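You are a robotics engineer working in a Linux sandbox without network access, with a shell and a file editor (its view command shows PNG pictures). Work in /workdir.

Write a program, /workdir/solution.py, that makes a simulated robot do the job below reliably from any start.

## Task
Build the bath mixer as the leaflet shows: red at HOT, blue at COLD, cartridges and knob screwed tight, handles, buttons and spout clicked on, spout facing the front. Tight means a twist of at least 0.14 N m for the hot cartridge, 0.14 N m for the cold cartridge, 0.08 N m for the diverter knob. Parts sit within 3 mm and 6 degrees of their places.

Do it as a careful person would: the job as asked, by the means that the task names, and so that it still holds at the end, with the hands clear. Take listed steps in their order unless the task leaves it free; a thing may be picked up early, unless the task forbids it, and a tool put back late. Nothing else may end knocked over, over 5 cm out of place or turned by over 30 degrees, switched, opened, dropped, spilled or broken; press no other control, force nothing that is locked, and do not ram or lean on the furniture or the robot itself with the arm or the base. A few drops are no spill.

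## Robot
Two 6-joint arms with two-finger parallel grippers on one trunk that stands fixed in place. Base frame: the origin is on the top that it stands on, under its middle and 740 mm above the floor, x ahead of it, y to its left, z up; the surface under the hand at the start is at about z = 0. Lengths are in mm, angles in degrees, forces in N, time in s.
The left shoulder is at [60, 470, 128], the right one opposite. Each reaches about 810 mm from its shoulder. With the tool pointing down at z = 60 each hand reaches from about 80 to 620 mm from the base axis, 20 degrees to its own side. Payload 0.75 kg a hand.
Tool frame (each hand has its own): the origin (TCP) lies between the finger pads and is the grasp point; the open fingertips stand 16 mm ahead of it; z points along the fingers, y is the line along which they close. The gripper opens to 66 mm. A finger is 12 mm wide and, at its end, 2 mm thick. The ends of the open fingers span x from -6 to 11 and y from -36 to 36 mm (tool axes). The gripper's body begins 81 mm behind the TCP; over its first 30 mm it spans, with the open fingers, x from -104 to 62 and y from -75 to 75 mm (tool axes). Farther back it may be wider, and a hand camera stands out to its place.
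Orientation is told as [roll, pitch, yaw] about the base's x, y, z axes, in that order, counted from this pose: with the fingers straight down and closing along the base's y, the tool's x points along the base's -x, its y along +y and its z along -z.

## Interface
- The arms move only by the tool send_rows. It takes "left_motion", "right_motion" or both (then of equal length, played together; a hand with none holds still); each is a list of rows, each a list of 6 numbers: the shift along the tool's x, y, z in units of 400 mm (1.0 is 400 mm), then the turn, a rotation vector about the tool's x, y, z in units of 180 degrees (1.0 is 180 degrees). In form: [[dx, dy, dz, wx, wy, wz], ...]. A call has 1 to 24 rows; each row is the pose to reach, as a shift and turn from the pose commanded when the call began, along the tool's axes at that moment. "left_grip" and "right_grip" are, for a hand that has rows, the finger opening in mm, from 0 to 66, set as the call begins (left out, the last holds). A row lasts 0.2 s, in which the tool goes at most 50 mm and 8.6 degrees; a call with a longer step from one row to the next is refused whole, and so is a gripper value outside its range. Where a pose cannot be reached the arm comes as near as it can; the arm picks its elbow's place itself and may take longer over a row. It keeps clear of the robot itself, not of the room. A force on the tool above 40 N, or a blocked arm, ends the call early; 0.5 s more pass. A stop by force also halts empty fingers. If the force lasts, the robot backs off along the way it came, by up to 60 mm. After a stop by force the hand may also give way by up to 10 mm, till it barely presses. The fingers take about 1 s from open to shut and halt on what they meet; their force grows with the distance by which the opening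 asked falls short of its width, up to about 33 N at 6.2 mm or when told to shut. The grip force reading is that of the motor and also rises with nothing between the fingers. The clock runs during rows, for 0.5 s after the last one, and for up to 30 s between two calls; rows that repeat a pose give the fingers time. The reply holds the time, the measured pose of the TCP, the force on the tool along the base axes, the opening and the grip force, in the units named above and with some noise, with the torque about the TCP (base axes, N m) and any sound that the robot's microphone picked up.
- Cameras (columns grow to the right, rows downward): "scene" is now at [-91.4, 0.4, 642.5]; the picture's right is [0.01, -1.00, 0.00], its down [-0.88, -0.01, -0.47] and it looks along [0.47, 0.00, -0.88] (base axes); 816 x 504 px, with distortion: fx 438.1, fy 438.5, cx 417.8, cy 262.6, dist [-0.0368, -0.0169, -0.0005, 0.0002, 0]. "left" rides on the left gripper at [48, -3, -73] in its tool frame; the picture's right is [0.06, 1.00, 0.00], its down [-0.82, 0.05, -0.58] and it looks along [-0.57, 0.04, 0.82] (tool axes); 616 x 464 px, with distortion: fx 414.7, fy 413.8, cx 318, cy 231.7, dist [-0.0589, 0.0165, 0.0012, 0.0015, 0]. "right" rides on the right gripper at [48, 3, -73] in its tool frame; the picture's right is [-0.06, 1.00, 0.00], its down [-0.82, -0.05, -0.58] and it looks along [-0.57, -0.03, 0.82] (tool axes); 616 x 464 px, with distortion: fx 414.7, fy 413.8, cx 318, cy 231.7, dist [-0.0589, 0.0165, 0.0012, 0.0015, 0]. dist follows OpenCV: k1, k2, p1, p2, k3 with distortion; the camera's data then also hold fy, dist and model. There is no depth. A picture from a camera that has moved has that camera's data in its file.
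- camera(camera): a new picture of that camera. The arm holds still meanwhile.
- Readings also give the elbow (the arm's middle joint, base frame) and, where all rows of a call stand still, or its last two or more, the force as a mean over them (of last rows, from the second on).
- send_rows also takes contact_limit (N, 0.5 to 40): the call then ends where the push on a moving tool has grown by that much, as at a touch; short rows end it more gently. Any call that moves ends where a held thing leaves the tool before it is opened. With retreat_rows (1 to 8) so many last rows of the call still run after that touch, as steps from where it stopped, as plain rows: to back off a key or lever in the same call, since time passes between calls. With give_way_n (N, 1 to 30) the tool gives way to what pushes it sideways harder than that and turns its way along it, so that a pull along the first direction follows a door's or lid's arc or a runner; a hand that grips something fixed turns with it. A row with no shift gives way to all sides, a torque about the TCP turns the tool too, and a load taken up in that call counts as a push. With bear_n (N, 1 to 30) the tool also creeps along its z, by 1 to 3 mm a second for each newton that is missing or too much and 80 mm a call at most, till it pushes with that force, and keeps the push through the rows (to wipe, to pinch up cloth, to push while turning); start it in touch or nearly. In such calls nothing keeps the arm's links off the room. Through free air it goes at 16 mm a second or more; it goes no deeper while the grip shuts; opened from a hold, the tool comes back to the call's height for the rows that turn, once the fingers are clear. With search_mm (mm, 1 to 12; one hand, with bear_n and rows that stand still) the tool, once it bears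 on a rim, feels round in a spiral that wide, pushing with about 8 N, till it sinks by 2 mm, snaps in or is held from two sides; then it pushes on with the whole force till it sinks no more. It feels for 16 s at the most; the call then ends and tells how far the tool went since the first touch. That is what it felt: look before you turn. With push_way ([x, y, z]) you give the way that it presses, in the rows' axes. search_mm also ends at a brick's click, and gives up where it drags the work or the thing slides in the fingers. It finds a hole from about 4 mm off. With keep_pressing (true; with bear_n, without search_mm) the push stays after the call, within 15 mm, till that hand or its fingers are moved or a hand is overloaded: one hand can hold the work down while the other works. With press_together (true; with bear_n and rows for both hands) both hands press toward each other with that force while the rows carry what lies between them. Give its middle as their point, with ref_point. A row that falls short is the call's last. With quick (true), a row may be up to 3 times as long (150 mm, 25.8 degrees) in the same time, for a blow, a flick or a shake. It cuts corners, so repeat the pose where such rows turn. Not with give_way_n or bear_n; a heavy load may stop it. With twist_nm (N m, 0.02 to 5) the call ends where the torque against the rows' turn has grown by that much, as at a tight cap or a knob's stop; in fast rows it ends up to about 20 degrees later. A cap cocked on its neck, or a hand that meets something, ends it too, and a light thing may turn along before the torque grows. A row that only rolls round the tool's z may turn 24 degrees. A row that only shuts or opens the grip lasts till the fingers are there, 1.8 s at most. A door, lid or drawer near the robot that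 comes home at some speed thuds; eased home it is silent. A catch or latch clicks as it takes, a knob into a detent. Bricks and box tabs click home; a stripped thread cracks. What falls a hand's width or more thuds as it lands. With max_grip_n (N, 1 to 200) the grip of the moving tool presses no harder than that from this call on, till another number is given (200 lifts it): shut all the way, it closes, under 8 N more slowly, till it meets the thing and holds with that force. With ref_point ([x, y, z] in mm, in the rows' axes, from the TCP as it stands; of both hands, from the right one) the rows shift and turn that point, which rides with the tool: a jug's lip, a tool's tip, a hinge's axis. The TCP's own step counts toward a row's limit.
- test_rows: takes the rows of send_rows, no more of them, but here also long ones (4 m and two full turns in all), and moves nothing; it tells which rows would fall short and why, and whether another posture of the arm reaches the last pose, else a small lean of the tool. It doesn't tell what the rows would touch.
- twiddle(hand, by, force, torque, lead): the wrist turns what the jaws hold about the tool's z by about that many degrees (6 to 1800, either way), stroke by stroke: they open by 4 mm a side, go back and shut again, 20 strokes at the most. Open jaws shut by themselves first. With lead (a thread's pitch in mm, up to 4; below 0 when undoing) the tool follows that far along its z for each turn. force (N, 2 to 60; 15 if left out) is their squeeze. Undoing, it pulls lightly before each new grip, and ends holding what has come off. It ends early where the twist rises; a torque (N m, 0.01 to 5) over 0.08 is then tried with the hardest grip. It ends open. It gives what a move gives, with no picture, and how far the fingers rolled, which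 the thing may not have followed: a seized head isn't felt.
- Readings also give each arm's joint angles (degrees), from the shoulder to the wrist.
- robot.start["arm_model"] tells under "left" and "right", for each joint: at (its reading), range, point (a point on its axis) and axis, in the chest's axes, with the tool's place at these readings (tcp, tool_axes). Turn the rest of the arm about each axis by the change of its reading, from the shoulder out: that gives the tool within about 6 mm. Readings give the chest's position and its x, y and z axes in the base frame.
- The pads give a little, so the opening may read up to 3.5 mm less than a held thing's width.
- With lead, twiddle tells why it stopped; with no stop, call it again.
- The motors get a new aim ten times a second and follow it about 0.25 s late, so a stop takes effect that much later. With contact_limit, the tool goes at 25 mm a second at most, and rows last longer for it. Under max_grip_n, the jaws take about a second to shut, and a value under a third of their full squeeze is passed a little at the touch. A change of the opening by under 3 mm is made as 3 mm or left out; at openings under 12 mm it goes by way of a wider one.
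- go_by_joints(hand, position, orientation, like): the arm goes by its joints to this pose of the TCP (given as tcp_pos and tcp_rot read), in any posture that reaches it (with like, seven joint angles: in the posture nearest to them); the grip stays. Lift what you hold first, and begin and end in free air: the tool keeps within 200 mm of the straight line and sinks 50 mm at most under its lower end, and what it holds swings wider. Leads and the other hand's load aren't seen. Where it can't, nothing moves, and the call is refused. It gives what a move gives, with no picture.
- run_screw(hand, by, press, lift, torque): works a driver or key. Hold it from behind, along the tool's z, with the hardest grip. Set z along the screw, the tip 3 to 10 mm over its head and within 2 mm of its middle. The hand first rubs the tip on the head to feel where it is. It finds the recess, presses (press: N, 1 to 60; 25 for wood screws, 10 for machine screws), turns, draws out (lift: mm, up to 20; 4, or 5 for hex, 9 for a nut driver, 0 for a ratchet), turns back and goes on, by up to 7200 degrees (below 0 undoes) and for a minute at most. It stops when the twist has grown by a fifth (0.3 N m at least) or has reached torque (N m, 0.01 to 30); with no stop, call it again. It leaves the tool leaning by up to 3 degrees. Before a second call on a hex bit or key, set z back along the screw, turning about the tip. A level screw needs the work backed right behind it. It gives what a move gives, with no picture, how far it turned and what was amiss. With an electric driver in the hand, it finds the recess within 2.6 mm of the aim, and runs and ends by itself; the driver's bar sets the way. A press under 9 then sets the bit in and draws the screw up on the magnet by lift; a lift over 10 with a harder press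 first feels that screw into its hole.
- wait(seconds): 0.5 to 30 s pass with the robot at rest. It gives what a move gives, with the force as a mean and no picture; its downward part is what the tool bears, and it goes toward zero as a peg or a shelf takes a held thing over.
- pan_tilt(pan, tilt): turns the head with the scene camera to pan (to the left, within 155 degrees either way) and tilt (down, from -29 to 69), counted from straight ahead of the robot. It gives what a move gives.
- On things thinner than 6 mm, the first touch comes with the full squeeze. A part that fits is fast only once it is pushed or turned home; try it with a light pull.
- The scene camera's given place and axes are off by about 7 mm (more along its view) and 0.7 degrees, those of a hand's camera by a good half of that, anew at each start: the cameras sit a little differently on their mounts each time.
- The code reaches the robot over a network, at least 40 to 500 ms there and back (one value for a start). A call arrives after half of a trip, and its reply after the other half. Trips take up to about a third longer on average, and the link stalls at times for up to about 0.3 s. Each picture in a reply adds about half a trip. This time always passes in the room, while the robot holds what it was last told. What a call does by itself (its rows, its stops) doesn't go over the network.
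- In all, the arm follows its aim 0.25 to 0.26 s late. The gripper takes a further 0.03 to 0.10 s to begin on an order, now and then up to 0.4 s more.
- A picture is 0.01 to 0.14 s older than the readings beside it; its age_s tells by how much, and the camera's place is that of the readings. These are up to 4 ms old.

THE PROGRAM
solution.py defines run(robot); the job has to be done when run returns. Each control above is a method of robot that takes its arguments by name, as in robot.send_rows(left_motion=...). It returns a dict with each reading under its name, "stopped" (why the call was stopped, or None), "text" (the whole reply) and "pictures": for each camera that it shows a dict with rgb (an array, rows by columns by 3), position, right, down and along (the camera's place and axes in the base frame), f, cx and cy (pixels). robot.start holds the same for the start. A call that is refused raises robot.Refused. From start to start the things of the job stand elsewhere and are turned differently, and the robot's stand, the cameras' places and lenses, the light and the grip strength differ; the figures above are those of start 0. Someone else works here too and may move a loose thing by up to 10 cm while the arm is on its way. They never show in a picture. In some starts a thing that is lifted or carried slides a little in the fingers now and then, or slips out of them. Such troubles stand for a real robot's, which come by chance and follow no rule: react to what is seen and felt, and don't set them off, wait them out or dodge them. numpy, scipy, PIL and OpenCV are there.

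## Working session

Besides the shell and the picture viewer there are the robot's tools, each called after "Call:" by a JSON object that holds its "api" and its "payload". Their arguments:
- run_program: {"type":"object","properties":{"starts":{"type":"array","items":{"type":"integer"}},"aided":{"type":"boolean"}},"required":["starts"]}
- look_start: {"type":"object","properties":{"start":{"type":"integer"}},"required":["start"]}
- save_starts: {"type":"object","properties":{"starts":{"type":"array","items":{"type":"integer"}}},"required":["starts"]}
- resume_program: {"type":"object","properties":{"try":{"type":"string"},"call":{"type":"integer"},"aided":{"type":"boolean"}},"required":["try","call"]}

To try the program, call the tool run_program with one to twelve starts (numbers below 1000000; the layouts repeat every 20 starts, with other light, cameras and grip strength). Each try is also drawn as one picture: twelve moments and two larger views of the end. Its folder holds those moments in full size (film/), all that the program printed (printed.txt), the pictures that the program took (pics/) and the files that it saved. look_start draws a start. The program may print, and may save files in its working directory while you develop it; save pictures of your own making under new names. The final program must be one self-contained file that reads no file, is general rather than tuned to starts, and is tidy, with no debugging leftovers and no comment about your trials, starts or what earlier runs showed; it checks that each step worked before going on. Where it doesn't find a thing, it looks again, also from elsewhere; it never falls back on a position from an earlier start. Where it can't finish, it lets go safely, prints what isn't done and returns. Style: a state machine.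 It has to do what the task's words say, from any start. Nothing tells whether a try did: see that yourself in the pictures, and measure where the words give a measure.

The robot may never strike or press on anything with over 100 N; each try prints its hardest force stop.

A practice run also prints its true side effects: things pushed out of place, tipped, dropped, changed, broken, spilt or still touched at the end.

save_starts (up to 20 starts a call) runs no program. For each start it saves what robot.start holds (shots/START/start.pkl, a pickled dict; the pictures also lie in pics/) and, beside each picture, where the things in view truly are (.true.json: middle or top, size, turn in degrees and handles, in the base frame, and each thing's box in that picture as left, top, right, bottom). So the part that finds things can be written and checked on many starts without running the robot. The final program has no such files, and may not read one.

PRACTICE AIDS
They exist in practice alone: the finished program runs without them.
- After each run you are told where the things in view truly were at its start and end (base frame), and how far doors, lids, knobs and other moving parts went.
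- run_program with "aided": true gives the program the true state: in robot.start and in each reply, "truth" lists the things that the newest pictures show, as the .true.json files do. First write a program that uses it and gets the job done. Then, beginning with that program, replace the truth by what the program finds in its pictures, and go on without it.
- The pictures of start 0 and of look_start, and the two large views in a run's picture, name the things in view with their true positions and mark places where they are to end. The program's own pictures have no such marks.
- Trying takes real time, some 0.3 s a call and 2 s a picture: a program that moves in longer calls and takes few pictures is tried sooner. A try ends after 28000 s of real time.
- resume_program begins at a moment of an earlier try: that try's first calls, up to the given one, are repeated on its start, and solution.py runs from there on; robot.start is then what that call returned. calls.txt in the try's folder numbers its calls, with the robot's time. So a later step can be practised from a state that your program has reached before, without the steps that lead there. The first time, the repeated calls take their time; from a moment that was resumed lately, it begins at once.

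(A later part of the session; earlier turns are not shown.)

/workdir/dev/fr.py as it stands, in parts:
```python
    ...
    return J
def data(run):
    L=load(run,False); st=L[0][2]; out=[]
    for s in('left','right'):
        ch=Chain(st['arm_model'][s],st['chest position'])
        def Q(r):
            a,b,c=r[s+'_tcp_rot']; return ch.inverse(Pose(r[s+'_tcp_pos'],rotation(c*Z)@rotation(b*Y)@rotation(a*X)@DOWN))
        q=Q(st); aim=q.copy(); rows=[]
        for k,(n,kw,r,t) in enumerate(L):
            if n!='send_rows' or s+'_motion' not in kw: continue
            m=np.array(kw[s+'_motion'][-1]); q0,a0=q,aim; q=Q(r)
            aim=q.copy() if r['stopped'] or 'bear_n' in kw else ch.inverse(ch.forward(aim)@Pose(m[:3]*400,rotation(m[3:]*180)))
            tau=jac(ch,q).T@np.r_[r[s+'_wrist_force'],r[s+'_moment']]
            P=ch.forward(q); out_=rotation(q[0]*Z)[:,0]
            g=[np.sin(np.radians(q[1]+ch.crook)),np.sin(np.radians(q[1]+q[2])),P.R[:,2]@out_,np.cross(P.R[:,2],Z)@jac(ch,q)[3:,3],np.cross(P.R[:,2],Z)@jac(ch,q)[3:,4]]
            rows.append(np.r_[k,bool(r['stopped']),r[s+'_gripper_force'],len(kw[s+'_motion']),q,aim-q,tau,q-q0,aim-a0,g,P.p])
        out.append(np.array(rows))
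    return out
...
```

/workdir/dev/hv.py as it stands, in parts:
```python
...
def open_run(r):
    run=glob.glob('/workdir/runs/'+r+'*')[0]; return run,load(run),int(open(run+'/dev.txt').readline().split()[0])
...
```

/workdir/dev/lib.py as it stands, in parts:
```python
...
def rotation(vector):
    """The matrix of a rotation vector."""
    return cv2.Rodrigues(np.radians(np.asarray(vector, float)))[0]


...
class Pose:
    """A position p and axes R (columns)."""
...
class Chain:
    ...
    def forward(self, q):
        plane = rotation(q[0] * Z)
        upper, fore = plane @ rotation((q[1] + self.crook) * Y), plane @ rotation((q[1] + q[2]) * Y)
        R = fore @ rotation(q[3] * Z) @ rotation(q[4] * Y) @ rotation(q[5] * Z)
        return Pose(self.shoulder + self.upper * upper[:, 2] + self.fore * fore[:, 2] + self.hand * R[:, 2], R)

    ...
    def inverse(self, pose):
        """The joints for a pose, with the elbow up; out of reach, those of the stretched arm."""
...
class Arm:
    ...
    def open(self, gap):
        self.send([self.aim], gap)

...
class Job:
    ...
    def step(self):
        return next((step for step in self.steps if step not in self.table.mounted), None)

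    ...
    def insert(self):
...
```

```bash
cd /workdir/dev; cp fr.py frb.py; python3 - <<'E'
s=open('frb.py').read()
s=s.replace("""else ch.inverse(ch.forward(aim)@Pose(m[:3]*400,rotation(m[3:]*180)))""","""else ch.inverse(step(ch.forward(aim),ch.forward(q0).R,m))""")
s=s.replace("def data(","""def step(C,R,m):
    if MODE==1: return Pose(C.p+R@m[:3]*400,R@rotation(m[3:]*180)@R.T@C.R)
    if MODE==2: return Pose(C.p+R@m[:3]*400,C.R@rotation(m[3:]*180))
    if MODE==3: return Pose(C.p+C.R@m[:3]*400,R@rotation(m[3:]*180)@R.T@C.R)
MODE=int(sys.argv[1])
def data(""").replace("028_*","028_start4[2347]")
open('frb.py','w').write(s)
E
for m in 1 2; do python3 frb.py $m; python3 fr5.py | grep -v by; done; python3 - <<'E'
import sys; sys.path.insert(0,'/workdir/dev')
from hv import *
run,L,n0=open_run('028_start56')
print(L[130][2]['text'][-900:]); 
for k in (131,141): print([l for l in L[k][2]['text'].split('\n') if 'left_joint' in l or 'left_tcp' in l or 'time' in l or not l.startswith(('left','right','chest','head'))])
E
```

```text
0 332 [ 0.07  0.   -0.   -0.06  0.01  0.15] mad rev 0.16 same 0.45 90% 1.69 G [0. 0. 0.]
1 768 [-0.21  0.93  0.9   0.28 -0.14 -0.03] mad rev 0.70 same 0.42 90% 2.51 G [0.36 0.89 0.97]
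2 1080 [  0.59  -0.24 -12.75   0.3   -0.14   0.3 ] mad rev 0.73 same 0.48 90% 3.54 G [0.85 0.99 1.06]
3 269 [ 0.03 -0.47 -4.18  0.33 -0.03  0.13] mad rev 0.13 same 0.25 90% 0.80 G [-0.05 -0.03  0.01]
4 1192 [ 0.12 -0.13  1.03  0.14 -0.03 -0.2 ] mad rev 0.37 same 0.35 90% 1.92 G [-0.31 -0.02  0.01]
0 331 [ 0.07  0.    0.   -0.05 -0.01  0.15] mad rev 0.15 same 0.34 90% 1.22 G [0. 0. 0.]
1 756 [-0.66  1.59  2.4   0.34 -0.14 -0.02] mad rev 0.76 same 0.42 90% 3.34 G [0.36 0.89 0.97]
2 1077 [  0.1    0.26 -12.53   0.36  -0.09   0.28] mad rev 0.84 same 0.57 90% 4.49 G [0.85 0.99 1.06]
3 316 [ 0.04 -0.3  -2.98  0.24 -0.02  0.21] mad rev 0.14 same 0.28 90% 0.77 G [-0.05 -0.03  0.01]
4 1184 [ 0.07  0.42 -1.11  0.13  0.03 -0.21] mad rev 0.40 same 0.34 90% 2.08 G [-0.31 -0.02  0.01]
time_s: 236.3
left_tcp_pos: [354.5, -3.4, 144.7]
left_tcp_rot: [0.0, 0.4, -28.8]
left_wrist_force: [-12.8, 19.3, -6.7]
left_moment: [-0.24, -0.18, 0.0]
left_finger_gap: 22.9
left_gripper_force: 32.4
left_joint angles: [58.0, 49.3, 0.0, 27.9, 0.2, 103.2, 29.3]
left_elbow: [200.9, 244.0, 278.0]
right_tcp_pos: [170.8, -661.8, 237.5]
right_tcp_rot: [2.6, -0.2, -62.1]
right_wrist_force: [3.0, -5.9, 3.4]
right_moment: [-0.18, -0.2, -0.01]
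right_finger_gap: 33.4
right_gripper_force: 0.0
right_joint angles: [-62.3, -26.2, 0.0, 113.6, 2.6, 92.4, -0.1]
right_elbow: [22.9, -400.1, 424.0]
left joints allow a turn about the tool's z of: [200.0, -140.0]
chest position: [0.1, 0.1, 128.0]
chest axes: [[1.0, 0.0, 0.0], [0.0, 1.0, 0.0], [0.0, 0.0, 1.0]]
head pan, tilt: [0.1, 58.0]
['time_s: 237.2', 'left_tcp_pos: [358.2, -1.3, 124.3]', 'left_tcp_rot: [0.3, 1.5, -29.0]', 'left_joint angles: [57.5, 49.3, 0.0, 32.0, 0.5, 100.1, 28.6]']
['time_s: 251.0', 'left_tcp_pos: [357.8, -8.4, 121.9]', 'left_tcp_rot: [0.9, 1.1, 101.6]', 'left_joint angles: [57.7, 48.2, 0.0, 34.6, 1.2, 96.5, 159.4]']
```

```bash
cd /workdir/dev; wc -l src/*; cat src/00_head* src/10_geometry* src/40_arm*
```

```text
   13 src/00_head.py
  215 src/10_geometry.py
  250 src/20_vision.py
   61 src/30_body.py
  143 src/35_parts.py
   67 src/36_finding.py
  258 src/40_arm.py
  112 src/50_table.py
   34 src/55_steps.py
  218 src/60_planning.py
  558 src/70_job.py
 1929 total
"""Builds the bath mixer of the leaflet with two soft arms and three cameras.

Lengths are in mm and angles in degrees. Things are found by fitting their outlines to the edges
in a picture. The mixer body is the gauge for everything else: it corrects the head camera and
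calibrates both arms. The job itself is the state machine in class Job, at the end.
"""
from dataclasses import dataclass, field
from enum import Enum, auto
from functools import cached_property

import cv2
import numpy as np
from scipy.optimize import least_squares
# ---------------------------------------------------------------- geometry

X, Y, Z = np.eye(3)
DOWN = np.diag([-1.0, 1.0, -1.0])


def norm(v):
    return float(np.linalg.norm(v))


def unit(v):
    return np.asarray(v, float) / (norm(v) + 1e-12)


def wrap(angle, period=360.0):
    return (angle + period / 2) % period - period / 2


def heading(v):
    return float(np.degrees(np.arctan2(v[1], v[0])))


def angle_between(a, b):
    return float(np.degrees(np.arccos(np.clip(unit(a) @ unit(b), -1, 1))))


def rotation(vector):
    """The matrix of a rotation vector."""
    return cv2.Rodrigues(np.radians(np.asarray(vector, float)))[0]


def rotation_vector(matrix):
    skew = np.array([matrix[2, 1] - matrix[1, 2], matrix[0, 2] - matrix[2, 0],
                     matrix[1, 0] - matrix[0, 1]]) / 2
    cosine = (np.trace(matrix) - 1) / 2
    if cosine < -0.99:
        return np.degrees(cv2.Rodrigues(matrix)[0].ravel())
    return unit(skew) * np.degrees(np.arctan2(norm(skew), cosine))


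def turn_onto(a, b):
    """The smallest rotation that takes direction a to direction b."""
    return rotation(unit(np.cross(a, b)) * angle_between(a, b))


def orthonormal(matrix):
    u, _, vt = np.linalg.svd(np.asarray(matrix, float))
    return u @ vt


class Pose:
    """A position p and axes R (columns)."""

    def __init__(self, p=(0, 0, 0), R=np.eye(3)):
        self.p = np.array(p, float)
        self.R = np.array(R, float)

    @staticmethod
    def upright(p, yaw=0.0):
        return Pose(p, rotation(yaw * Z))

    def __matmul__(self, other):
        return Pose(self.p + self.R @ other.p, self.R @ other.R)

    def __call__(self, points):
        return np.asarray(points, float) @ self.R.T + self.p

    def inv(self):
        return Pose(-self.R.T @ self.p, self.R.T)

    def shifted(self, by):
        return Pose(self.p + by, self.R)

    def turned(self, R, about):
        return Pose(about + R @ (self.p - about), R @ self.R)

    def toward(self, other, share):
        turn = rotation_vector(other.R @ self.R.T)
        return Pose(self.p + share * (other.p - self.p), rotation(share * turn) @ self.R)

    @property
    def yaw(self):
        return heading(self.R[:, 0])

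    @property
    def tilt(self):
        return angle_between(self.R[:, 2], Z)


@dataclass
class Rod:
    """A solid cylinder from a to b."""
    a: np.ndarray
    b: np.ndarray
    r: float

    def __post_init__(self):
        self.a, self.b = np.array(self.a, float), np.array(self.b, float)
        self.length = norm(self.b - self.a)
        self.axis = (self.b - self.a) / self.length
        self.middle, self.bound = (self.a + self.b) / 2, np.hypot(self.length / 2, self.r)

    @staticmethod
    def post(r, z0, z1, x=0.0, y=0.0):
        return Rod([x, y, z0], [x, y, z1], r)

    def at(self, pose):
        return Rod(pose(self.a), pose(self.b), self.r)

    def skin(self, spacing=12.0):
        """Points on its surface."""
        ring = corners(4 * int(2 * self.r / spacing + 1.5), self.r, 0) @ turn_onto(Z, self.axis + 1e-6 * X).T
        return np.vstack([at + ring for at in np.linspace(self.a, self.b, int(self.length / spacing) + 2)])

    def distance(self, points):
        along = (points - self.a) @ self.axis
        off = np.linalg.norm(points - self.a - along[:, None] * self.axis, axis=1) - self.r
        out = np.abs(along - self.length / 2) - self.length / 2
        return np.hypot(np.maximum(off, 0), np.maximum(out, 0)) + np.minimum(np.maximum(off, out), 0)

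    def hides(self, points, eye):
        """Which of the points lie behind the rod, seen from the eye."""
        sight = eye - points
        sight /= np.linalg.norm(sight, axis=1)[:, None]
        height, climb = (points - self.a) @ self.axis, sight @ self.axis
        start = points - self.a - height[:, None] * self.axis
        across = sight - climb[:, None] * self.axis
        a, b = (across ** 2).sum(1) + 1e-12, (start * across).sum(1)
        root = np.sqrt(np.maximum(b * b - a * ((start ** 2).sum(1) - self.r ** 2), 0))
        climb = np.where(np.abs(climb) < 1e-9, 1e-9, climb)
        ends = np.sort([-height / climb, (self.length - height) / climb], axis=0)
        enter = np.maximum(np.maximum((-b - root) / a, ends[0]), 0)
        return np.minimum((-b + root) / a, ends[1]) - enter > 1.5


@dataclass
class Box:
    """A solid box with its middle at pose."""
    pose: Pose
    half: tuple

    def __post_init__(self):
        self.middle, self.bound = self.pose.p, norm(self.half)

    def at(self, pose):
        return Box(pose @ self.pose, self.half)

    def skin(self, spacing=16.0):
        """Points on its surface."""
        steps = [np.linspace(-1, 1, int(2 * half / spacing) + 2) for half in self.half]
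        grid = np.stack(np.meshgrid(*steps), -1).reshape(-1, 3)
        return self.pose(grid[np.abs(grid).max(1) == 1] * self.half)

    def distance(self, points):
        out = np.abs((points - self.pose.p) @ self.pose.R) - self.half
        return np.linalg.norm(np.maximum(out, 0), axis=1) + np.minimum(out.max(1), 0)

    def hides(self, points, eye):
        start = (points - self.pose.p) @ self.pose.R
        sight = (eye - points) @ self.pose.R
        sight /= np.linalg.norm(sight, axis=1)[:, None]
        sight = np.where(np.abs(sight) < 1e-9, 1e-9, sight)
        ends = np.sort([(-start - self.half) / sight, (self.half - start) / sight], axis=0)
        return ends[1].min(1) - np.maximum(ends[0].max(1), 0) > 1.5


def gaps(points, solids, far=40.0):
    """The distance from the points to each solid, up to far."""
    low, high = points.min(0), points.max(0)
    middles = np.array([solid.middle for solid in solids]).reshape(-1, 3)
    near = np.linalg.norm(middles - middles.clip(low, high), axis=1) - [solid.bound for solid in solids] < far
    return np.array([min(solid.distance(points).min(), far) if close else far for solid, close in zip(solids, near)])


# A curve is an array with a point and its tangent in each row.

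def circle(r, z, count=40, x=0.0, y=0.0):
    a = (np.arange(count) + 0.5) * 2 * np.pi / count
    return np.c_[x + r * np.cos(a), y + r * np.sin(a), z + 0 * a, -np.sin(a), np.cos(a), 0 * a]


def line(a, b, count=10, trim=0.08):
    a, b = np.array(a, float), np.array(b, float)
    share = np.linspace(trim, 1 - trim, count)[:, None]
    return np.c_[a + share * (b - a), np.tile(unit(b - a), (count, 1))]


def polygon(points, count=8, trim=0.12):
    return np.vstack([line(a, b, count, trim) for a, b in zip(points, np.roll(points, -1, 0))])


def corners(count, r, z, turn=0.0):
    a = np.radians(turn + np.arange(count) * 360 / count)
    return np.c_[r * np.cos(a), r * np.sin(a), z + 0 * a]


def flanks(rod, eye, count=6, end_r=None):
    """The two lines that bound a rod (with end_r, a cone) for the eye."""
    to_eye = eye - rod.a
    to_eye = to_eye - rod.axis * (to_eye @ rod.axis)
    near = min(rod.r / (norm(to_eye) + 1e-9), 0.99)
    side = np.cross(rod.axis, unit(to_eye)) * np.sqrt(1 - near * near)
    spokes = [near * unit(to_eye) + sign * side for sign in (1, -1)]
    return np.vstack([line(rod.a + rod.r * s, rod.b + (end_r or rod.r) * s, count, 0.12) for s in spokes])


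def placed(curve, pose):
    return np.c_[pose(curve[:, :3]), curve[:, 3:] @ pose.R.T]


def seen_past(curve, solids, eye):
    """The part of a curve that the solids do not hide."""
    for solid in solids:
        curve = curve[~solid.hides(curve[:, :3], eye)]
    return curve
# ---------------------------------------------------------------- an arm with its gripper and camera

# Corners of the finger on the tool's +y side, from the plane that it closes to: the near and far
# end of the tip, the tip's outer corner, and one point each up its outer and its far edge.
FINGER = np.array([[8.3, 0.07, 16], [-1.47, -0.13, 15.6], [8.3, 1.7, 16], [14.45, 15.2, -15], [-23.6, 6.05, -45]])
OPEN = 66.0
TIPS = 16.0
JOINT_LOW = np.array([-170, -95, 25, -100, 8, -171])
JOINT_HIGH = np.array([170, 66, 168, 100, 120, 171])

# The room that a hand takes: its fingers' cross sections (z, x from, x to, thickness) and its body.
FINGER_SECTIONS = np.array([[16, -2, 9, 2], [-15, -13, 15, 16], [-45, -24, 21, 27], [-81, -35, 28, 40]])
FINGER_SKIN = np.array([[x, y, z] for a, b in zip(FINGER_SECTIONS, FINGER_SECTIONS[1:])
                        for z, low, high, thickness in np.linspace(a, b, 5)
                        for x in np.linspace(low, high, 4) for y in (0, thickness)])
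HAND = [Box(Pose([0, 0, -96]), (40, 75, 15)), Box(Pose([-52, 0, -111]), (52, 34, 30)),
        Box(Pose([50, 0, -86]), (15, 24, 25)), Rod([0, 0, -111], [0, 0, -225], 42)]
HAND_SKIN = np.vstack([solid.skin(22) for solid in HAND])


def fingers(gap):
    return [(FINGER + [0, gap / 2, 0]) * [1, side, 1] for side in (1, -1)]


def finger_outline(gap):
    curves = []
    for near, far, outer, outer_up, far_up in fingers(gap):
        curves += [line(near, far, 10, 0.12), line(near, outer, 2, 0.35),
                   line(outer, outer_up, 24, 0.04), line(far, far_up, 24, 0.04)]
    return np.vstack(curves)


class Chain:
    """The arm's kinematics; joints are heading, shoulder, elbow, forearm roll, wrist, tool roll."""

    def __init__(self, model, chest):
        points = np.array(model["point"], float)
        upper = points[3] - points[1]
        self.shoulder = points[1] + np.round(chest)
        self.upper, self.fore = norm(upper), norm(points[5] - points[3])
        self.hand = norm(model["tcp"] - points[5])
        self.crook = angle_between(upper, Z) * np.sign(upper @ np.cross(model["axis"][1], Z)) - model["at"][1]

    def forward(self, q):
        plane = rotation(q[0] * Z)
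        upper, fore = plane @ rotation((q[1] + self.crook) * Y), plane @ rotation((q[1] + q[2]) * Y)
        R = fore @ rotation(q[3] * Z) @ rotation(q[4] * Y) @ rotation(q[5] * Z)
        return Pose(self.shoulder + self.upper * upper[:, 2] + self.fore * fore[:, 2] + self.hand * R[:, 2], R)

    def links(self, q):
        """The upper arm and the forearm."""
        elbow = self.shoulder + self.upper * rotation(q[0] * Z) @ rotation((q[1] + self.crook) * Y) @ Z
        return [Rod(self.shoulder, elbow, 50), Rod(elbow, self.forward(q)(-self.hand * Z), 38)]

    def inverse(self, pose):
        """The joints for a pose, with the elbow up; out of reach, those of the stretched arm."""
        wrist = pose.p - self.hand * pose.R[:, 2] - self.shoulder
        cosine = (wrist @ wrist - self.upper ** 2 - self.fore ** 2) / (2 * self.upper * self.fore)
        bend = np.arccos(np.clip(cosine, -1, 1))
        raised = np.arctan2(self.fore * np.sin(bend), self.upper + self.fore * np.cos(bend))
        shoulder = angle_between(wrist, Z) - np.degrees(raised) - self.crook
        elbow = np.degrees(bend) + self.crook
        rest = (rotation(heading(wrist) * Z) @ rotation((shoulder + elbow) * Y)).T @ pose.R
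        return np.array([heading(wrist), shoulder, elbow, heading(rest[:, 2]),
                         angle_between(rest[:, 2], Z), heading([-rest[2, 0], rest[2, 1]])])


# What may be wrong in an arm's readings, and by about how much: the zeros of the joints, the place
# and lean of the shoulder, the place and lean of the camera on the hand.
ERRORS = np.array([0.9, 0.3, 0.3, 2.5, 2.5, 3.0, 8, 8, 1.5, 0.3, 0.3, 0.4, 0.2, 0.7, 0.25, 0.25])
PLAY = np.array([0.07, 0.42, 0.36, 0.15, 0.15, 0.08])
LEVER = np.radians([450, 500, 380, 200, 200, 40])


class Arm:
    """One arm. Poses going in and out are true ones, as far as the calibration knows them."""

    def __init__(self, robot, side):
        self.robot, self.side = robot, side
        self.chain = Chain(robot.start["arm_model"][side], robot.start["chest position"])
        self.errors = np.zeros(len(ERRORS))
        self.sightings = []
        self.sounds = ""
        self.note(robot.start)
        self.aim = self.q.copy()
        self.droop, self.sense = np.zeros(6), np.zeros(6)
        self.fit_mount(View(robot.start["pictures"][side]))

    def note(self, reply):
        self.reply = reply
        roll, pitch, yaw = reply[self.side + "_tcp_rot"]
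        axes = rotation(yaw * Z) @ rotation(pitch * Y) @ rotation(roll * X) @ DOWN
        self.q = self.chain.inverse(Pose(reply[self.side + "_tcp_pos"], axes))
        self.gap = reply[self.side + "_finger_gap"]
        self.twist = reply[self.side + "_moment"][2]
        self.push = reply[self.side + "_wrist_force"][2]
        self.sounds += "".join(line for line in reply.get("text", "").splitlines() if line.startswith("heard"))

    # ---- the camera and the calibration

    def fit_mount(self, view):
        """Finds the camera's place on the hand from the fingers in its picture."""
        view.pose = self.chain.forward(self.q).inv() @ view.pose
        guesses = nearer_and_farther(view, [Pose()], range(-11, 12, 2))
        tips = finger_outline(self.gap)
        guess = search(view, lambda eye: tips[tips[:, 2] > 0], guesses, 34)[0]
        fit = refine(view, lambda eye: tips, guess, (3, 3, 4), 0.25, reaches=(6, 3, 2), prior=Pose(),
                     pivot=view.eye)
        self.mount = fit.pose.inv() @ view.pose
        return fit

    def look(self):
        view = View(self.robot.camera(camera=self.side)["pictures"][self.side])
        self.place_view(view)
        return view

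    def place_view(self, view):
        view.pose = self.mount
        covered = np.zeros((view.height, view.width), np.uint8)
        share = np.linspace(0, 1, 12)[:, None]
        for side, (near, far, outer, outer_up, far_up) in zip((1, -1), fingers(self.gap)):
            edge = view.project(np.vstack([far_up + (far - far_up) * share, near,
                                           outer + (outer_up - outer) * share * 1.25]))
            beyond = view.width / 2 + side * view.width
            edge = np.vstack([edge, [beyond, edge[-1, 1]], [beyond, 2 * view.height],
                              [edge[0, 0], 2 * view.height]])
            cv2.fillPoly(covered, [np.round(edge).astype(np.int32)], 1)
        view.clear = cv2.dilate(covered, np.ones((9, 9), np.uint8)) == 0
        view.pose = self.tool @ self.camera(self.errors)

    def base(self, errors):
        return Pose(errors[6:9]).turned(rotation([*errors[9:11], 0]), self.chain.shoulder)

    def actual(self, q, errors=None):
        errors = self.errors if errors is None else errors
        return self.base(errors) @ self.chain.forward(q + errors[:6])

    def camera(self, errors):
        """The camera's pose on the tool."""
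        return Pose(errors[11:14], rotation([*errors[14:16], 0])) @ self.mount

    def joints(self, pose):
        """The readings that the joints give when the tool truly is at the pose."""
        return self.chain.inverse(self.base(self.errors).inv() @ pose) - self.errors[:6]

    @property
    def tool(self):
        return self.actual(self.q)

    def calibrate(self, fit, known):
        """Learns from a thing at a known pose, just fitted about its origin in a picture."""
        firmness = np.linalg.inv(np.linalg.inv(fit.information + 1e-6 * np.eye(6))
                                 + np.diag(np.repeat([0.5, 0.12], 3) ** 2))
        in_camera = (self.tool @ self.camera(self.errors)).inv() @ fit.pose
        self.sightings.append((self.q, in_camera, known, np.linalg.cholesky(firmness).T))

        def misses(scaled):
            out = [scaled]
            for q, seen, there, weight in self.sightings:
                pose = self.actual(q, scaled * ERRORS) @ self.camera(scaled * ERRORS) @ seen
                miss = weight @ np.r_[pose.p - there.p, rotation_vector(pose.R @ there.R.T)]
                out.append(miss / (1 + miss @ miss / 25) ** 0.25)
            return np.concatenate(out)

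        self.errors = least_squares(misses, self.errors / ERRORS, max_nfev=8).x * ERRORS

    # ---- the room that it needs

    def reaches(self, pose):
        q = self.joints(pose)
        return bool(np.all((q > JOINT_LOW) & (q < JOINT_HIGH)))

    def solids(self):
        both = Box(Pose([0, 0, -32]), (25, self.gap / 2 + 25, 48))
        return self.chain.links(self.q) + [solid.at(self.tool) for solid in HAND + [both]]

    def room(self, q, gap, solids, load=None):
        """The distance to each solid at these joints; the hand's body keeps a margin of its own."""
        tool = self.actual(q)
        finger = FINGER_SKIN + [0, gap / 2, 0]
        near = np.vstack([finger, finger * [1, -1, 1]] + ([] if load is None else [load]))
        far = np.vstack([tool(HAND_SKIN), self.chain.links(q)[1].skin(60)])
        return np.minimum(gaps(tool(near), solids), gaps(far, solids) - 6)

    # ---- moving

    def send(self, aims, grip=None, **options):
        """Commands the joints of aims, one row each. Tells whether the call ran to its end."""
        start = self.chain.forward(self.aim).inv()
        steps = [start @ self.chain.forward(q) for q in aims]
        options[self.side + "_motion"] = [np.r_[step.p / 400, rotation_vector(step.R) / 180].tolist()
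                                          for step in steps]
        if grip is not None:
            options[self.side + "_grip"] = float(np.clip(grip, 0, OPEN))
        self.note(self.robot.send_rows(**options))
        self.aim = self.q.copy() if self.reply["stopped"] else aims[-1]
        return not self.reply["stopped"]

    def rows(self, start, end, pace=44.0):
        """Aims that lead from start to end in steps that a row can make."""
        jump = self.chain.forward(start).inv() @ self.chain.forward(end)
        turn = np.abs(end - start)
        turns = turn[5] / 22 if turn[:5].max() < 1e-6 else max(norm(rotation_vector(jump.R)), turn.max()) / 7.5
        return list(np.linspace(start, end, int(max(norm(jump.p) / pace, turns)) + 2)[1:])

    def follow(self, path, pace=44.0, **options):
        """Runs the joints along a path through free air, leading each by its droop and its play."""
        aims, last = [self.aim], self.q
        for q in path:
            self.sense = np.where(np.abs(q - last) * LEVER > 0.15, np.sign(q - last), self.sense)
            aims += self.rows(aims[-1], q + self.droop + self.sense * PLAY, pace)
            last = q
        if not all(self.send(aims[k:k + 24], **options) for k in range(1, len(aims), 24)):
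            return False
        self.droop = self.aim - self.q - self.sense * PLAY
        return True

    def straight(self, start, end, spacing=24.0):
        """The path of the joints on a straight line between two poses."""
        count = int(max(norm(end.p - start.p) / spacing, norm(rotation_vector(end.R @ start.R.T)) / 6)) + 1
        return [self.joints(start.toward(end, share)) for share in np.arange(1, count + 1) / count]

    def move(self, pose, spacing=24.0, **options):
        return self.follow(self.straight(self.tool, pose, spacing), **options)

    def settle(self, pose, sideways=0.8, along=1.5, tries=6):
        """Moves to the pose and corrects till the fingertips are that near their place."""
        for _ in range(tries):
            miss = (pose.inv() @ self.tool)(TIPS * Z) - TIPS * Z
            if norm(miss[:2]) < sideways and abs(miss[2]) < along:
                break
            self.move(pose, 10)

    def creep(self, pose, pace=3.0):
        """Adds to the command what is missing to the pose; in touch, that makes the tool press."""
        return self.send(self.rows(self.aim, self.aim + self.joints(pose) - self.q, pace)[-24:])

    def relax(self):
        """Takes the push out of the command."""
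        self.send(self.rows(self.aim, self.q + self.droop))

    def seek(self):
        """Pushes lightly straight down, feeling round for a hole."""
        self.send([self.aim] * 3, bear_n=10, search_mm=4, push_way=(-Z @ self.tool.R).tolist())
        self.aim = self.q.copy()

    def roll(self, by, **options):
        return self.send(self.rows(self.aim, self.aim + [0, 0, 0, 0, 0, by]), **options)

    def open(self, gap):
        self.send([self.aim], gap)

    def shut(self, force=200):
        self.send([self.aim], 0, max_grip_n=force)
        self.pause()

    def pause(self):
        self.send([self.aim] * 3)
```

```bash
cd /workdir/dev; cat src/50_table* src/55_steps*
```

```text
# ---------------------------------------------------------------- what is known of the table

TOP = Box(Pose([300, 0, -50]), (1000, 1000, 50))
POLE = [Rod.post(58, 0, 60), Rod([0, 0, 0], [-130, 0, 620], 36)]
LEAST_SCORE = 0.3


class Table:
    """The body with what is mounted on it, the loose things, and what stands in the way."""

    def __init__(self, shoulders):
        self.fixtures = POLE + [Rod.post(r, 0, top, *shoulder[:2]) for shoulder in shoulders
                                for r, top in ((105, 22), (64, 85), (52, 165))]
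        self.leaflet = []
        self.body = Pose()
        self.mounted = {}           # by step, with poses in the body's frame
        self.loose = []
        self.carried = []
        self.refuted = []           # sightings that a closer look did not bear out
        self.spilt = False          # a part has fallen; it may lie anywhere and any way up

    def assembly(self):
        solids = [PLATE] + BODY_SOLIDS + [solid for thing in self.mounted.values() for solid in thing.solids]
        return [solid.at(self.body) for solid in solids]

    def assembly_outline(self, eye):
        things = list(self.mounted.values())
        curves = [seen_past(body_outline(eye), [solid for thing in things for solid in thing.solids], eye)]
        for thing in things:
            others = BODY_SOLIDS + [solid for other in things if other is not thing for solid in other.solids]
            curves.append(seen_past(placed(thing.shape.outline(thing.pose.inv()(eye)), thing.pose), others, eye))
        return np.vstack(curves)

    def solids(self, without=None):
        return ([TOP] + self.fixtures + self.leaflet + self.assembly()
                + [solid for thing in self.loose if thing is not without for solid in thing.solids])

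    def all_of(self, *shapes):
        return [thing for thing in self.loose if thing.shape in shapes]

    def missing(self, shape):
        known = self.loose + self.carried + list(self.mounted.values())
        return STOCK[shape] - sum(thing.shape is shape for thing in known)

    def levels(self, shape, points):
        """The level that a shape would rest on at these points; nan where it cannot be."""
        points = points * [1, 1, 0] + 5 * Z
        levels = np.where((points[:, 0] > -60) & (points[:, 0] < 720) & (np.abs(points[:, 1]) < 600), 0.0, np.nan)
        for solid in self.fixtures + self.leaflet:
            levels[solid.distance(points) < 2] = np.nan
        levels[PLATE.at(self.body).distance(points) < 0] = PLATE_TOP if self.spilt else np.nan
        for block in self.all_of(*NESTS):
            levels[block.solids[0].distance(points) < 0] = NESTS[block.shape].get(shape, np.nan)
        return levels

    def sight(self, view, shape, fallen=False):
        """All that might be a thing of this shape in the picture."""
        screens = self.fixtures + self.leaflet + self.assembly() + view.screens
        if shape not in NESTS:
            screens = screens + [block.solids[0] for block in self.all_of(*NESTS)]
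        if shape is SPOUT and not fallen:
            nests = [block.pose @ Pose.upright([0, 0, 0], end) @ SPOUT_NEST
                     for block in self.all_of(SPOUT_BLOCK) for end in (0, 180)]
            return [fit_thing(view, shape, [nest], 14, screens, turn=(1, 1, 4)) for nest in nests]
        lies = [rotation(vector) for vector in shape.fallen] if fallen else [np.eye(3)]
        return [thing for paint in shape.paints if lies
                for thing in spot(view, shape, paint, lies, lambda points: self.levels(shape, points), screens)]

    def admit(self, sighted):
        """Takes the best of the sighted things into the stock, as far as they are missing."""
        for thing in sorted(sighted, key=lambda thing: -thing.score):
            others = [solid for other in self.loose if thing.pose.tilt > 10 or thing.shape not in NESTS.get(other.shape, ())
                      for solid in other.solids] + self.assembly()[1:] + self.fixtures
            refuted = any(old.shape is thing.shape and norm(old.middle - thing.middle) < 12 for old in self.refuted)
            if (thing.score > LEAST_SCORE and self.missing(thing.shape) > 0 and not refuted
                    and np.all(gaps(thing.pose(thing.shape.hull), others) > -4)):
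                self.loose.append(thing)

    def survey(self, view, shapes=tuple(STOCK)):
        """Adds the missing things that the picture shows: blocks first, upright before fallen."""
        parts = [shape for shape in shapes if shape not in NESTS]
        rounds = [(parts, [False, True])] if self.spilt else [(parts, [False]), (parts, [True])]
        for kinds, ways in [(NESTS, [False])] + rounds:
            self.admit([thing for shape in kinds if self.missing(shape) > 0
                        for fallen in ways for thing in self.sight(view, shape, fallen)])

    def confirm(self, view):
        """Forgets the things whose places the picture shows to be empty."""
        for thing in list(self.loose):
            screens = self.solids(thing)[1:] + view.screens
            whole = outline_at(view, thing.shape.outline, thing.pose)
            shown = view.shows(view.project(seen_past(whole, screens, view.eye)[:, :3]))
            if shown.sum() > 0.7 * len(whole) and fit_thing(view, thing.shape, [thing.pose], 8, screens).score < 0.2:
                self.loose.remove(thing)

    def update(self, view, thing, reach, least=0.45):
        """Finds a thing within reach of its place in a hand's picture. Tells whether it is there."""
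        shape, pose = thing.shape, thing.pose
        span = 4 if reach < 10 else 10 if shape.period in (0, 90, 180, 360) else shape.period / 2
        count = round(span / min(8, 300 / shape.span)) if shape.period or pose.tilt > 20 else 0
        guesses = [pose.turned(rotation(k * span / max(count, 1) * Z), thing.middle).shifted(up * Z)
                   for k in range(-count, count + 1) for up in (-3, 0, 3)]
        nested = NESTS.get(shape, ())
        screens = self.assembly() + view.screens + [solid for other in self.loose if other is not thing
                                                    and other.shape not in nested for solid in other.solids]
        seen = fit_thing(view, shape, guesses, reach, screens, (6, 6, 3), keep=5)
        #D dev('seen', seen.pose.p - pose.p, wrap(seen.pose.yaw - pose.yaw), seen.support, seen.score, seen.redness)
        if seen.support < least or seen.score < 0.4 * least:
            return False
        thing.pose = Pose.upright(seen.pose.p, seen.pose.yaw) if pose.tilt < 10 else seen.pose
        thing.note_colour(seen.redness)
        return True
# ---------------------------------------------------------------- the steps of the leaflet

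@dataclass(eq=False)
class Step:
    """One part to mount. The heights are those of the part's foot."""
    name: str
    shape: Shape
    at: tuple               # its axis in the body's frame
    over: float             # the highest thing that it has to pass over
    entry: float            # here it meets its hole or its stem
    rest: float             # this far the hand lowers it without force
    home: float             # here it ends
    colour: int = 0
    twist: float = 0.0      # screwed this tight, in N m; well over what is asked, as the reading is rough
    pitch: float = 0.0
    clicks: bool = False


def pair(shape, *heights, marked=False, **fastening):
    return [Step(f"{port} {shape.name}", shape, PORTS[port], *heights, colour * marked, **fastening)
            for port, colour in (("hot", RED), ("cold", BLUE))]


LEAFLET = (pair(SEAT, 78, 78, 72.5, 53)
           + pair(CARTRIDGE, 78, 78, 72, 66, marked=True, twist=0.25, pitch=2)
           + pair(SHROUD, 124, 99, 79, 78)
           + [Step("diverter knob", KNOB, DIVERTER, 83, 83, 76, 69.5, twist=0.13, pitch=1)]
           + pair(HANDLE, 124, 124, 110, 108.3, marked=True, clicks=True)
           + pair(BUTTON, 135.5, 135.5, 130, 128.5, marked=True, clicks=True)
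           + [Step("collar", COLLAR, PORTS["hub"], 78, 78, 78, 78),
              Step("spout", SPOUT, PORTS["hub"], 89, 89, 68.5, 66, clicks=True)])

# A spout that lies on its side is first stood up in its block; this step is in the block's frame.
NESTING = Step("spout into its block", SPOUT, tuple(SPOUT_NEST.p[:2]), 27, 27, 6, 5)
```

```bash
cd /workdir/dev; cat src/60_planning*
```

```text
# ---------------------------------------------------------------- planning

PAD_MIDDLE = 12.0       # the jaws bear on a part this far ahead of the TCP
HOVER = 11.0            # the hand looks last from this far over where it will touch
RELAY_COST = 14.0       # setting a part down on the way is worth this much awkwardness


def grasp(shape, yaw, lean):
    """The tool's pose in a part's frame; it leans about the line along which the jaws close."""
    axes = rotation(yaw * Z) @ DOWN @ rotation(lean * Y)
    return Pose((shape.tips + TIPS - PAD_MIDDLE) * Z, axes) @ Pose([-shape.seat, 0, -PAD_MIDDLE])


def grasp_yaws(thing):
    shape = thing.shape
    if thing.pose.tilt > 20 and thing.pose.tilt < 160:
        level = heading(np.cross(Z, thing.pose.R.T @ Z)) - 90
        return [level, level + 180]
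    if shape is SPOUT:
        return [shape.jaws + offset for offset in (0, -9, 9)]
    return shape.jaws + np.arange(0, 360, shape.period or 15)


def opening(shape):
    return min(shape.width + 20, OPEN)


def backed_off(arm, thing, tool):
    """The tool drawn back till the fingertips are clear of the thing, leaning as the arm's reach demands."""
    local = tool.inv()(thing.pose(thing.shape.hull))
    between = local[np.abs(local[:, 0]) < 30, 2]
    back = max(TIPS - between.min(initial=TIPS) + HOVER, 0)
    tool = tool @ Pose(-back * Z)
    axis = unit(np.cross(Z, arm.chain.shoulder - tool.p))
    leaning = (tool.turned(rotation(lean * axis), tool(TIPS * Z)) for lean in np.arange(0, back / 6, 1.5))
    return next((pose for pose in leaning if arm.reaches(pose)), tool)


def aloft(arm, pose, level, radius=1e3):
    """The pose raised to that level and drawn toward the shoulder till it is within reach and radius."""
    pose = pose.shifted(max(level - pose.p[2], 0) * Z)
    inward = (arm.chain.shoulder - pose.p) * [1, 1, 0]
    for drawn in np.arange(max(norm(inward) - radius, 0), max(norm(inward) - 200, 1), 8):
        if arm.reaches(pose.shifted(unit(inward) * drawn)):
            return pose.shifted(unit(inward) * drawn)
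    return pose


def overlook(arm, thing, grip):
    """An upright pose, turned like that grip, from which the hand camera has the whole thing in view."""
    axes = (thing.pose @ grip).R
    axes = turn_onto(axes[:, 2], -Z) @ axes
    points = thing.pose(thing.shape.hull)
    overhang = max(((points - thing.middle) @ axes[:, 0]).max() - 25, 0)
    return aloft(arm, Pose(thing.middle + overhang * axes[:, 0], axes), points[:, 2].max() + 60 + thing.shape.span / 3)


def awkwardness(arm, poses, gap, solids):
    """How near the arm comes to its limits and to other things at these poses; inf if too near."""
    joints = np.array([arm.joints(pose) for pose in poses])
    if not np.all((joints > JOINT_LOW) & (joints < JOINT_HIGH)):
        return np.inf
    room = np.min([arm.room(q, gap, solids) for q in joints[:2]], axis=0)
    if room.min() < 0.5:
        return np.inf
    crowding = np.maximum(12 - room[1:], 0)
    return (0.1 * (crowding ** 2).max() + np.abs(joints[0, 5]) / 70 + max(40 - joints[:, 2].min(), 0) / 3
            + max(joints[:, 4].max() - 110, 0) / 3)


@dataclass
class Plan:
    """How to move a thing: grip is the tool in its frame, target its pose when it is down."""
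    arm: Arm
    thing: Thing
    grip: Pose
    target: Pose
    cost: float
    step: Step = None       # none if it only goes to another place on the table


def cheapest(plans):
    return min((plan for plan in plans if plan and plan.cost < np.inf), key=lambda plan: plan.cost, default=None)


class Planner:
    """Chooses the arm, the grip and the way for moving one thing."""

    def __init__(self, table, arms):
        self.table, self.arms = table, arms

    def lift(self, thing):
        """How far a thing has to go straight up before it is free."""
        plumb = thing.middle * [1, 1, 0] + np.arange(0, 160, 2)[:, None] * Z
        under = np.min([solid.distance(plumb) for solid in self.table.solids(thing)], axis=0) < 2
        return max(plumb[under, 2].max() - thing.pose(thing.shape.hull)[:, 2].min(), 0) + 12

    def pick_cost(self, arm, thing, grip):
        tool = thing.pose @ grip
        poses = [tool, backed_off(arm, thing, tool), tool.shifted(28 * Z)]
        return awkwardness(arm, poses, opening(thing.shape), self.table.solids(thing) + thing.solids)

    def put_cost(self, arm, thing, grip, target, rise):
        tool, there = target.shifted(1.5 * Z) @ grip, Thing(thing.shape, target)
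        poses = [tool, backed_off(arm, there, tool), tool.shifted(rise * Z)]
        return awkwardness(arm, poses, thing.shape.width + 14, self.table.solids(thing))

    def best_pick(self, arm, thing, lean):
        grips = [grasp(thing.shape, yaw, lean) for yaw in grasp_yaws(thing)]
        return min(((self.pick_cost(arm, thing, grip), grip) for grip in grips), key=lambda pair: pair[0])

    def fitting(self, arm, thing, grip, step, cost=0.0):
        """The best of the equal ways in which a part in this grip can go onto the body."""
        plans = []
        for yaw in np.arange(0, 360, thing.shape.period if step.clicks and thing.shape.period else 20):
            target = self.table.body @ Pose.upright([*step.at, step.rest], yaw)
            put = self.put_cost(arm, thing, grip, target, step.over + HOVER - step.rest)
            if step.twist:
                put += max(arm.joints(target @ grip)[5] + 20, 0) / 30
            plans.append(Plan(arm, thing, grip, target, cost + put, step))
        return cheapest(plans)

    def finishes(self, step, thing, picked):
        """The best plan to mount a part, either picked where it is or as if it stood at hand."""
        shape, best = thing.shape, None
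        for lean in sorted(range(-16, 17, 2), key=abs):
            price = abs(lean) * (2.0 if step.twist or shape is HANDLE else 0.7)
            for arm in self.arms:
                pick, grip = self.best_pick(arm, thing, lean) if picked else (0, grasp(shape, shape.jaws, lean))
                if price + pick < (best.cost if best else np.inf):
                    best = cheapest([best, self.fitting(arm, thing, grip, step, price + pick)])
        return best

    def mounting(self, step, thing):
        """The plan that brings a part onto the body or, failing that, to a better place."""
        finish = self.finishes(step, thing, False)
        direct = self.finishes(step, thing, True) if thing.pose.tilt < 10 else None
        patience = np.inf if thing.shape is SPOUT else RELAY_COST * (1 + 2 * thing.moves)
        if not finish or direct and direct.cost < finish.cost + patience:
            return direct
        tilt = 0 if thing.pose.tilt < 20 else thing.pose.tilt
        for lean in sorted(np.arange(-100, 101, 5), key=lambda lean: abs(abs(lean) - tilt / 2))[:15]:
            picks = [(arm, *self.best_pick(arm, thing, lean)) for arm in self.arms]
            relay = cheapest(self.relay(arm, thing, grip, finish, cost) for arm, cost, grip in picks if cost < np.inf)
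            if relay:
                return relay
        return direct

    def relay(self, arm, thing, grip, finish=None, cost=0.0):
        """Stands a part in this grip where the arm of the finishing plan can take it."""
        if thing.shape is SPOUT:
            return self.nesting(arm, thing, grip, cost)
        spots = [spot for spot in self.free_spots(thing, finish.target.p * [1, 1, 0] if finish else thing.pose.p)
                 if all(norm((spot - a.chain.shoulder)[:2]) < 545 for a in (arm, finish.arm if finish else arm))]
        best = None
        for rank, spot in enumerate(spots[:12]):
            price = cost + rank / 2 + (self.handiness(finish, spot) if finish else 0)
            targets = [Pose.upright(spot, yaw) for yaw in np.arange(0, 360, 30) if price < np.inf]
            best = cheapest([best] + [Plan(arm, thing, grip, target, price + self.put_cost(arm, thing, grip, target, 20))
                                      for target in targets])
            if best and best.cost < cost + 10:
                break
        return best

    def nesting(self, arm, thing, grip, cost):
        """Stands the spout in its block, if possible with its outlet on the post."""
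        plans = []
        for block in self.table.all_of(SPOUT_BLOCK):
            others = self.table.solids(block)[1:] if thing in self.table.carried else self.table.assembly()
            for yaw in np.arange(-180, 180, 15):
                target = block.pose @ Pose.upright([*NESTING.at, NESTING.rest], yaw)
                if gaps(target(SPOUT.hull), others).min() > 15:
                    put = self.put_cost(arm, thing, grip, target, NESTING.over + HOVER) + 8 * (yaw != 0)
                    plans.append(Plan(arm, thing, grip, target, cost + put, NESTING))
        return cheapest(plans)

    def free_spots(self, thing, near):
        """Places on the table with room for a thing and a hand, those on its way first."""
        spots = np.mgrid[110:520:20, -400:401:20, 10:11].reshape(3, -1).T.astype(float)
        room = np.min([solid.distance(spots) for solid in self.table.solids(thing)[1:]], axis=0) - thing.shape.radius
        spots, room = spots[room > 22] * [1, 1, 0], room[room > 22]
        way = np.linalg.norm(spots - thing.pose.p, axis=1) / 2 + np.linalg.norm(spots - near, axis=1)
        return spots[np.argsort(way + 4 * np.maximum(50 - room, 0))]

    def handiness(self, finish, spot):
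        """What it would cost to pick the thing from that spot for the finishing plan."""
        thing, before, costs = finish.thing, finish.thing.pose, []
        for yaw in np.arange(0, 360, 30):
            thing.pose = Pose.upright(spot, yaw)
            costs.append(self.pick_cost(finish.arm, thing, finish.grip))
        thing.pose = before
        return min(costs)


def route(arm, goal, solids, load=None):
    """Legs of joint paths to the goal: up, across and down, as low as is safe. None if there is no way."""
    start, ends = arm.tool, [arm.q, arm.joints(goal)]
    end_room = [arm.room(q, arm.gap, solids, load).min() for q in ends]
    best = np.inf, None
    for level, radius in [(level, 1e3) for level in (0, 100, 135, 170, 205, 240)] + [(240, 380), (280, 280)]:
        up, over = aloft(arm, start, level, radius), aloft(arm, goal, level, radius)
        first, last = arm.joints(up), arm.joints(over)
        count = int(np.max(np.abs(last - first) * np.maximum(LEVER, 2)) / 26) + 1
        legs = [arm.straight(start, up), list(np.linspace(first, last, count + 1)[1:]), arm.straight(over, goal)]
        path = [q for leg in legs for q in leg]
        if not np.all((np.array(path) > JOINT_LOW - 4) & (np.array(path) < JOINT_HIGH + 2)):
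            continue
        shortfall = 0.0
        for q in path:
            room = arm.room(q, arm.gap, solids, load).min()
            wanted = min([26] + [ease + 0.3 * norm((q - end) * LEVER) for ease, end in zip(end_room, ends)])
            shortfall += max(wanted - room, 0) ** 2 if room > min(2, *end_room) - 1 else np.inf
        if shortfall + level / 10 < best[0]:
            moving = [norm(up.p - start.p) > 3, True, norm(over.p - goal.p) > 3]
            best = shortfall + level / 10, [leg for leg, moves in zip(legs, moving) if moves]
        if shortfall < 4:
            break
    return best[1]
```

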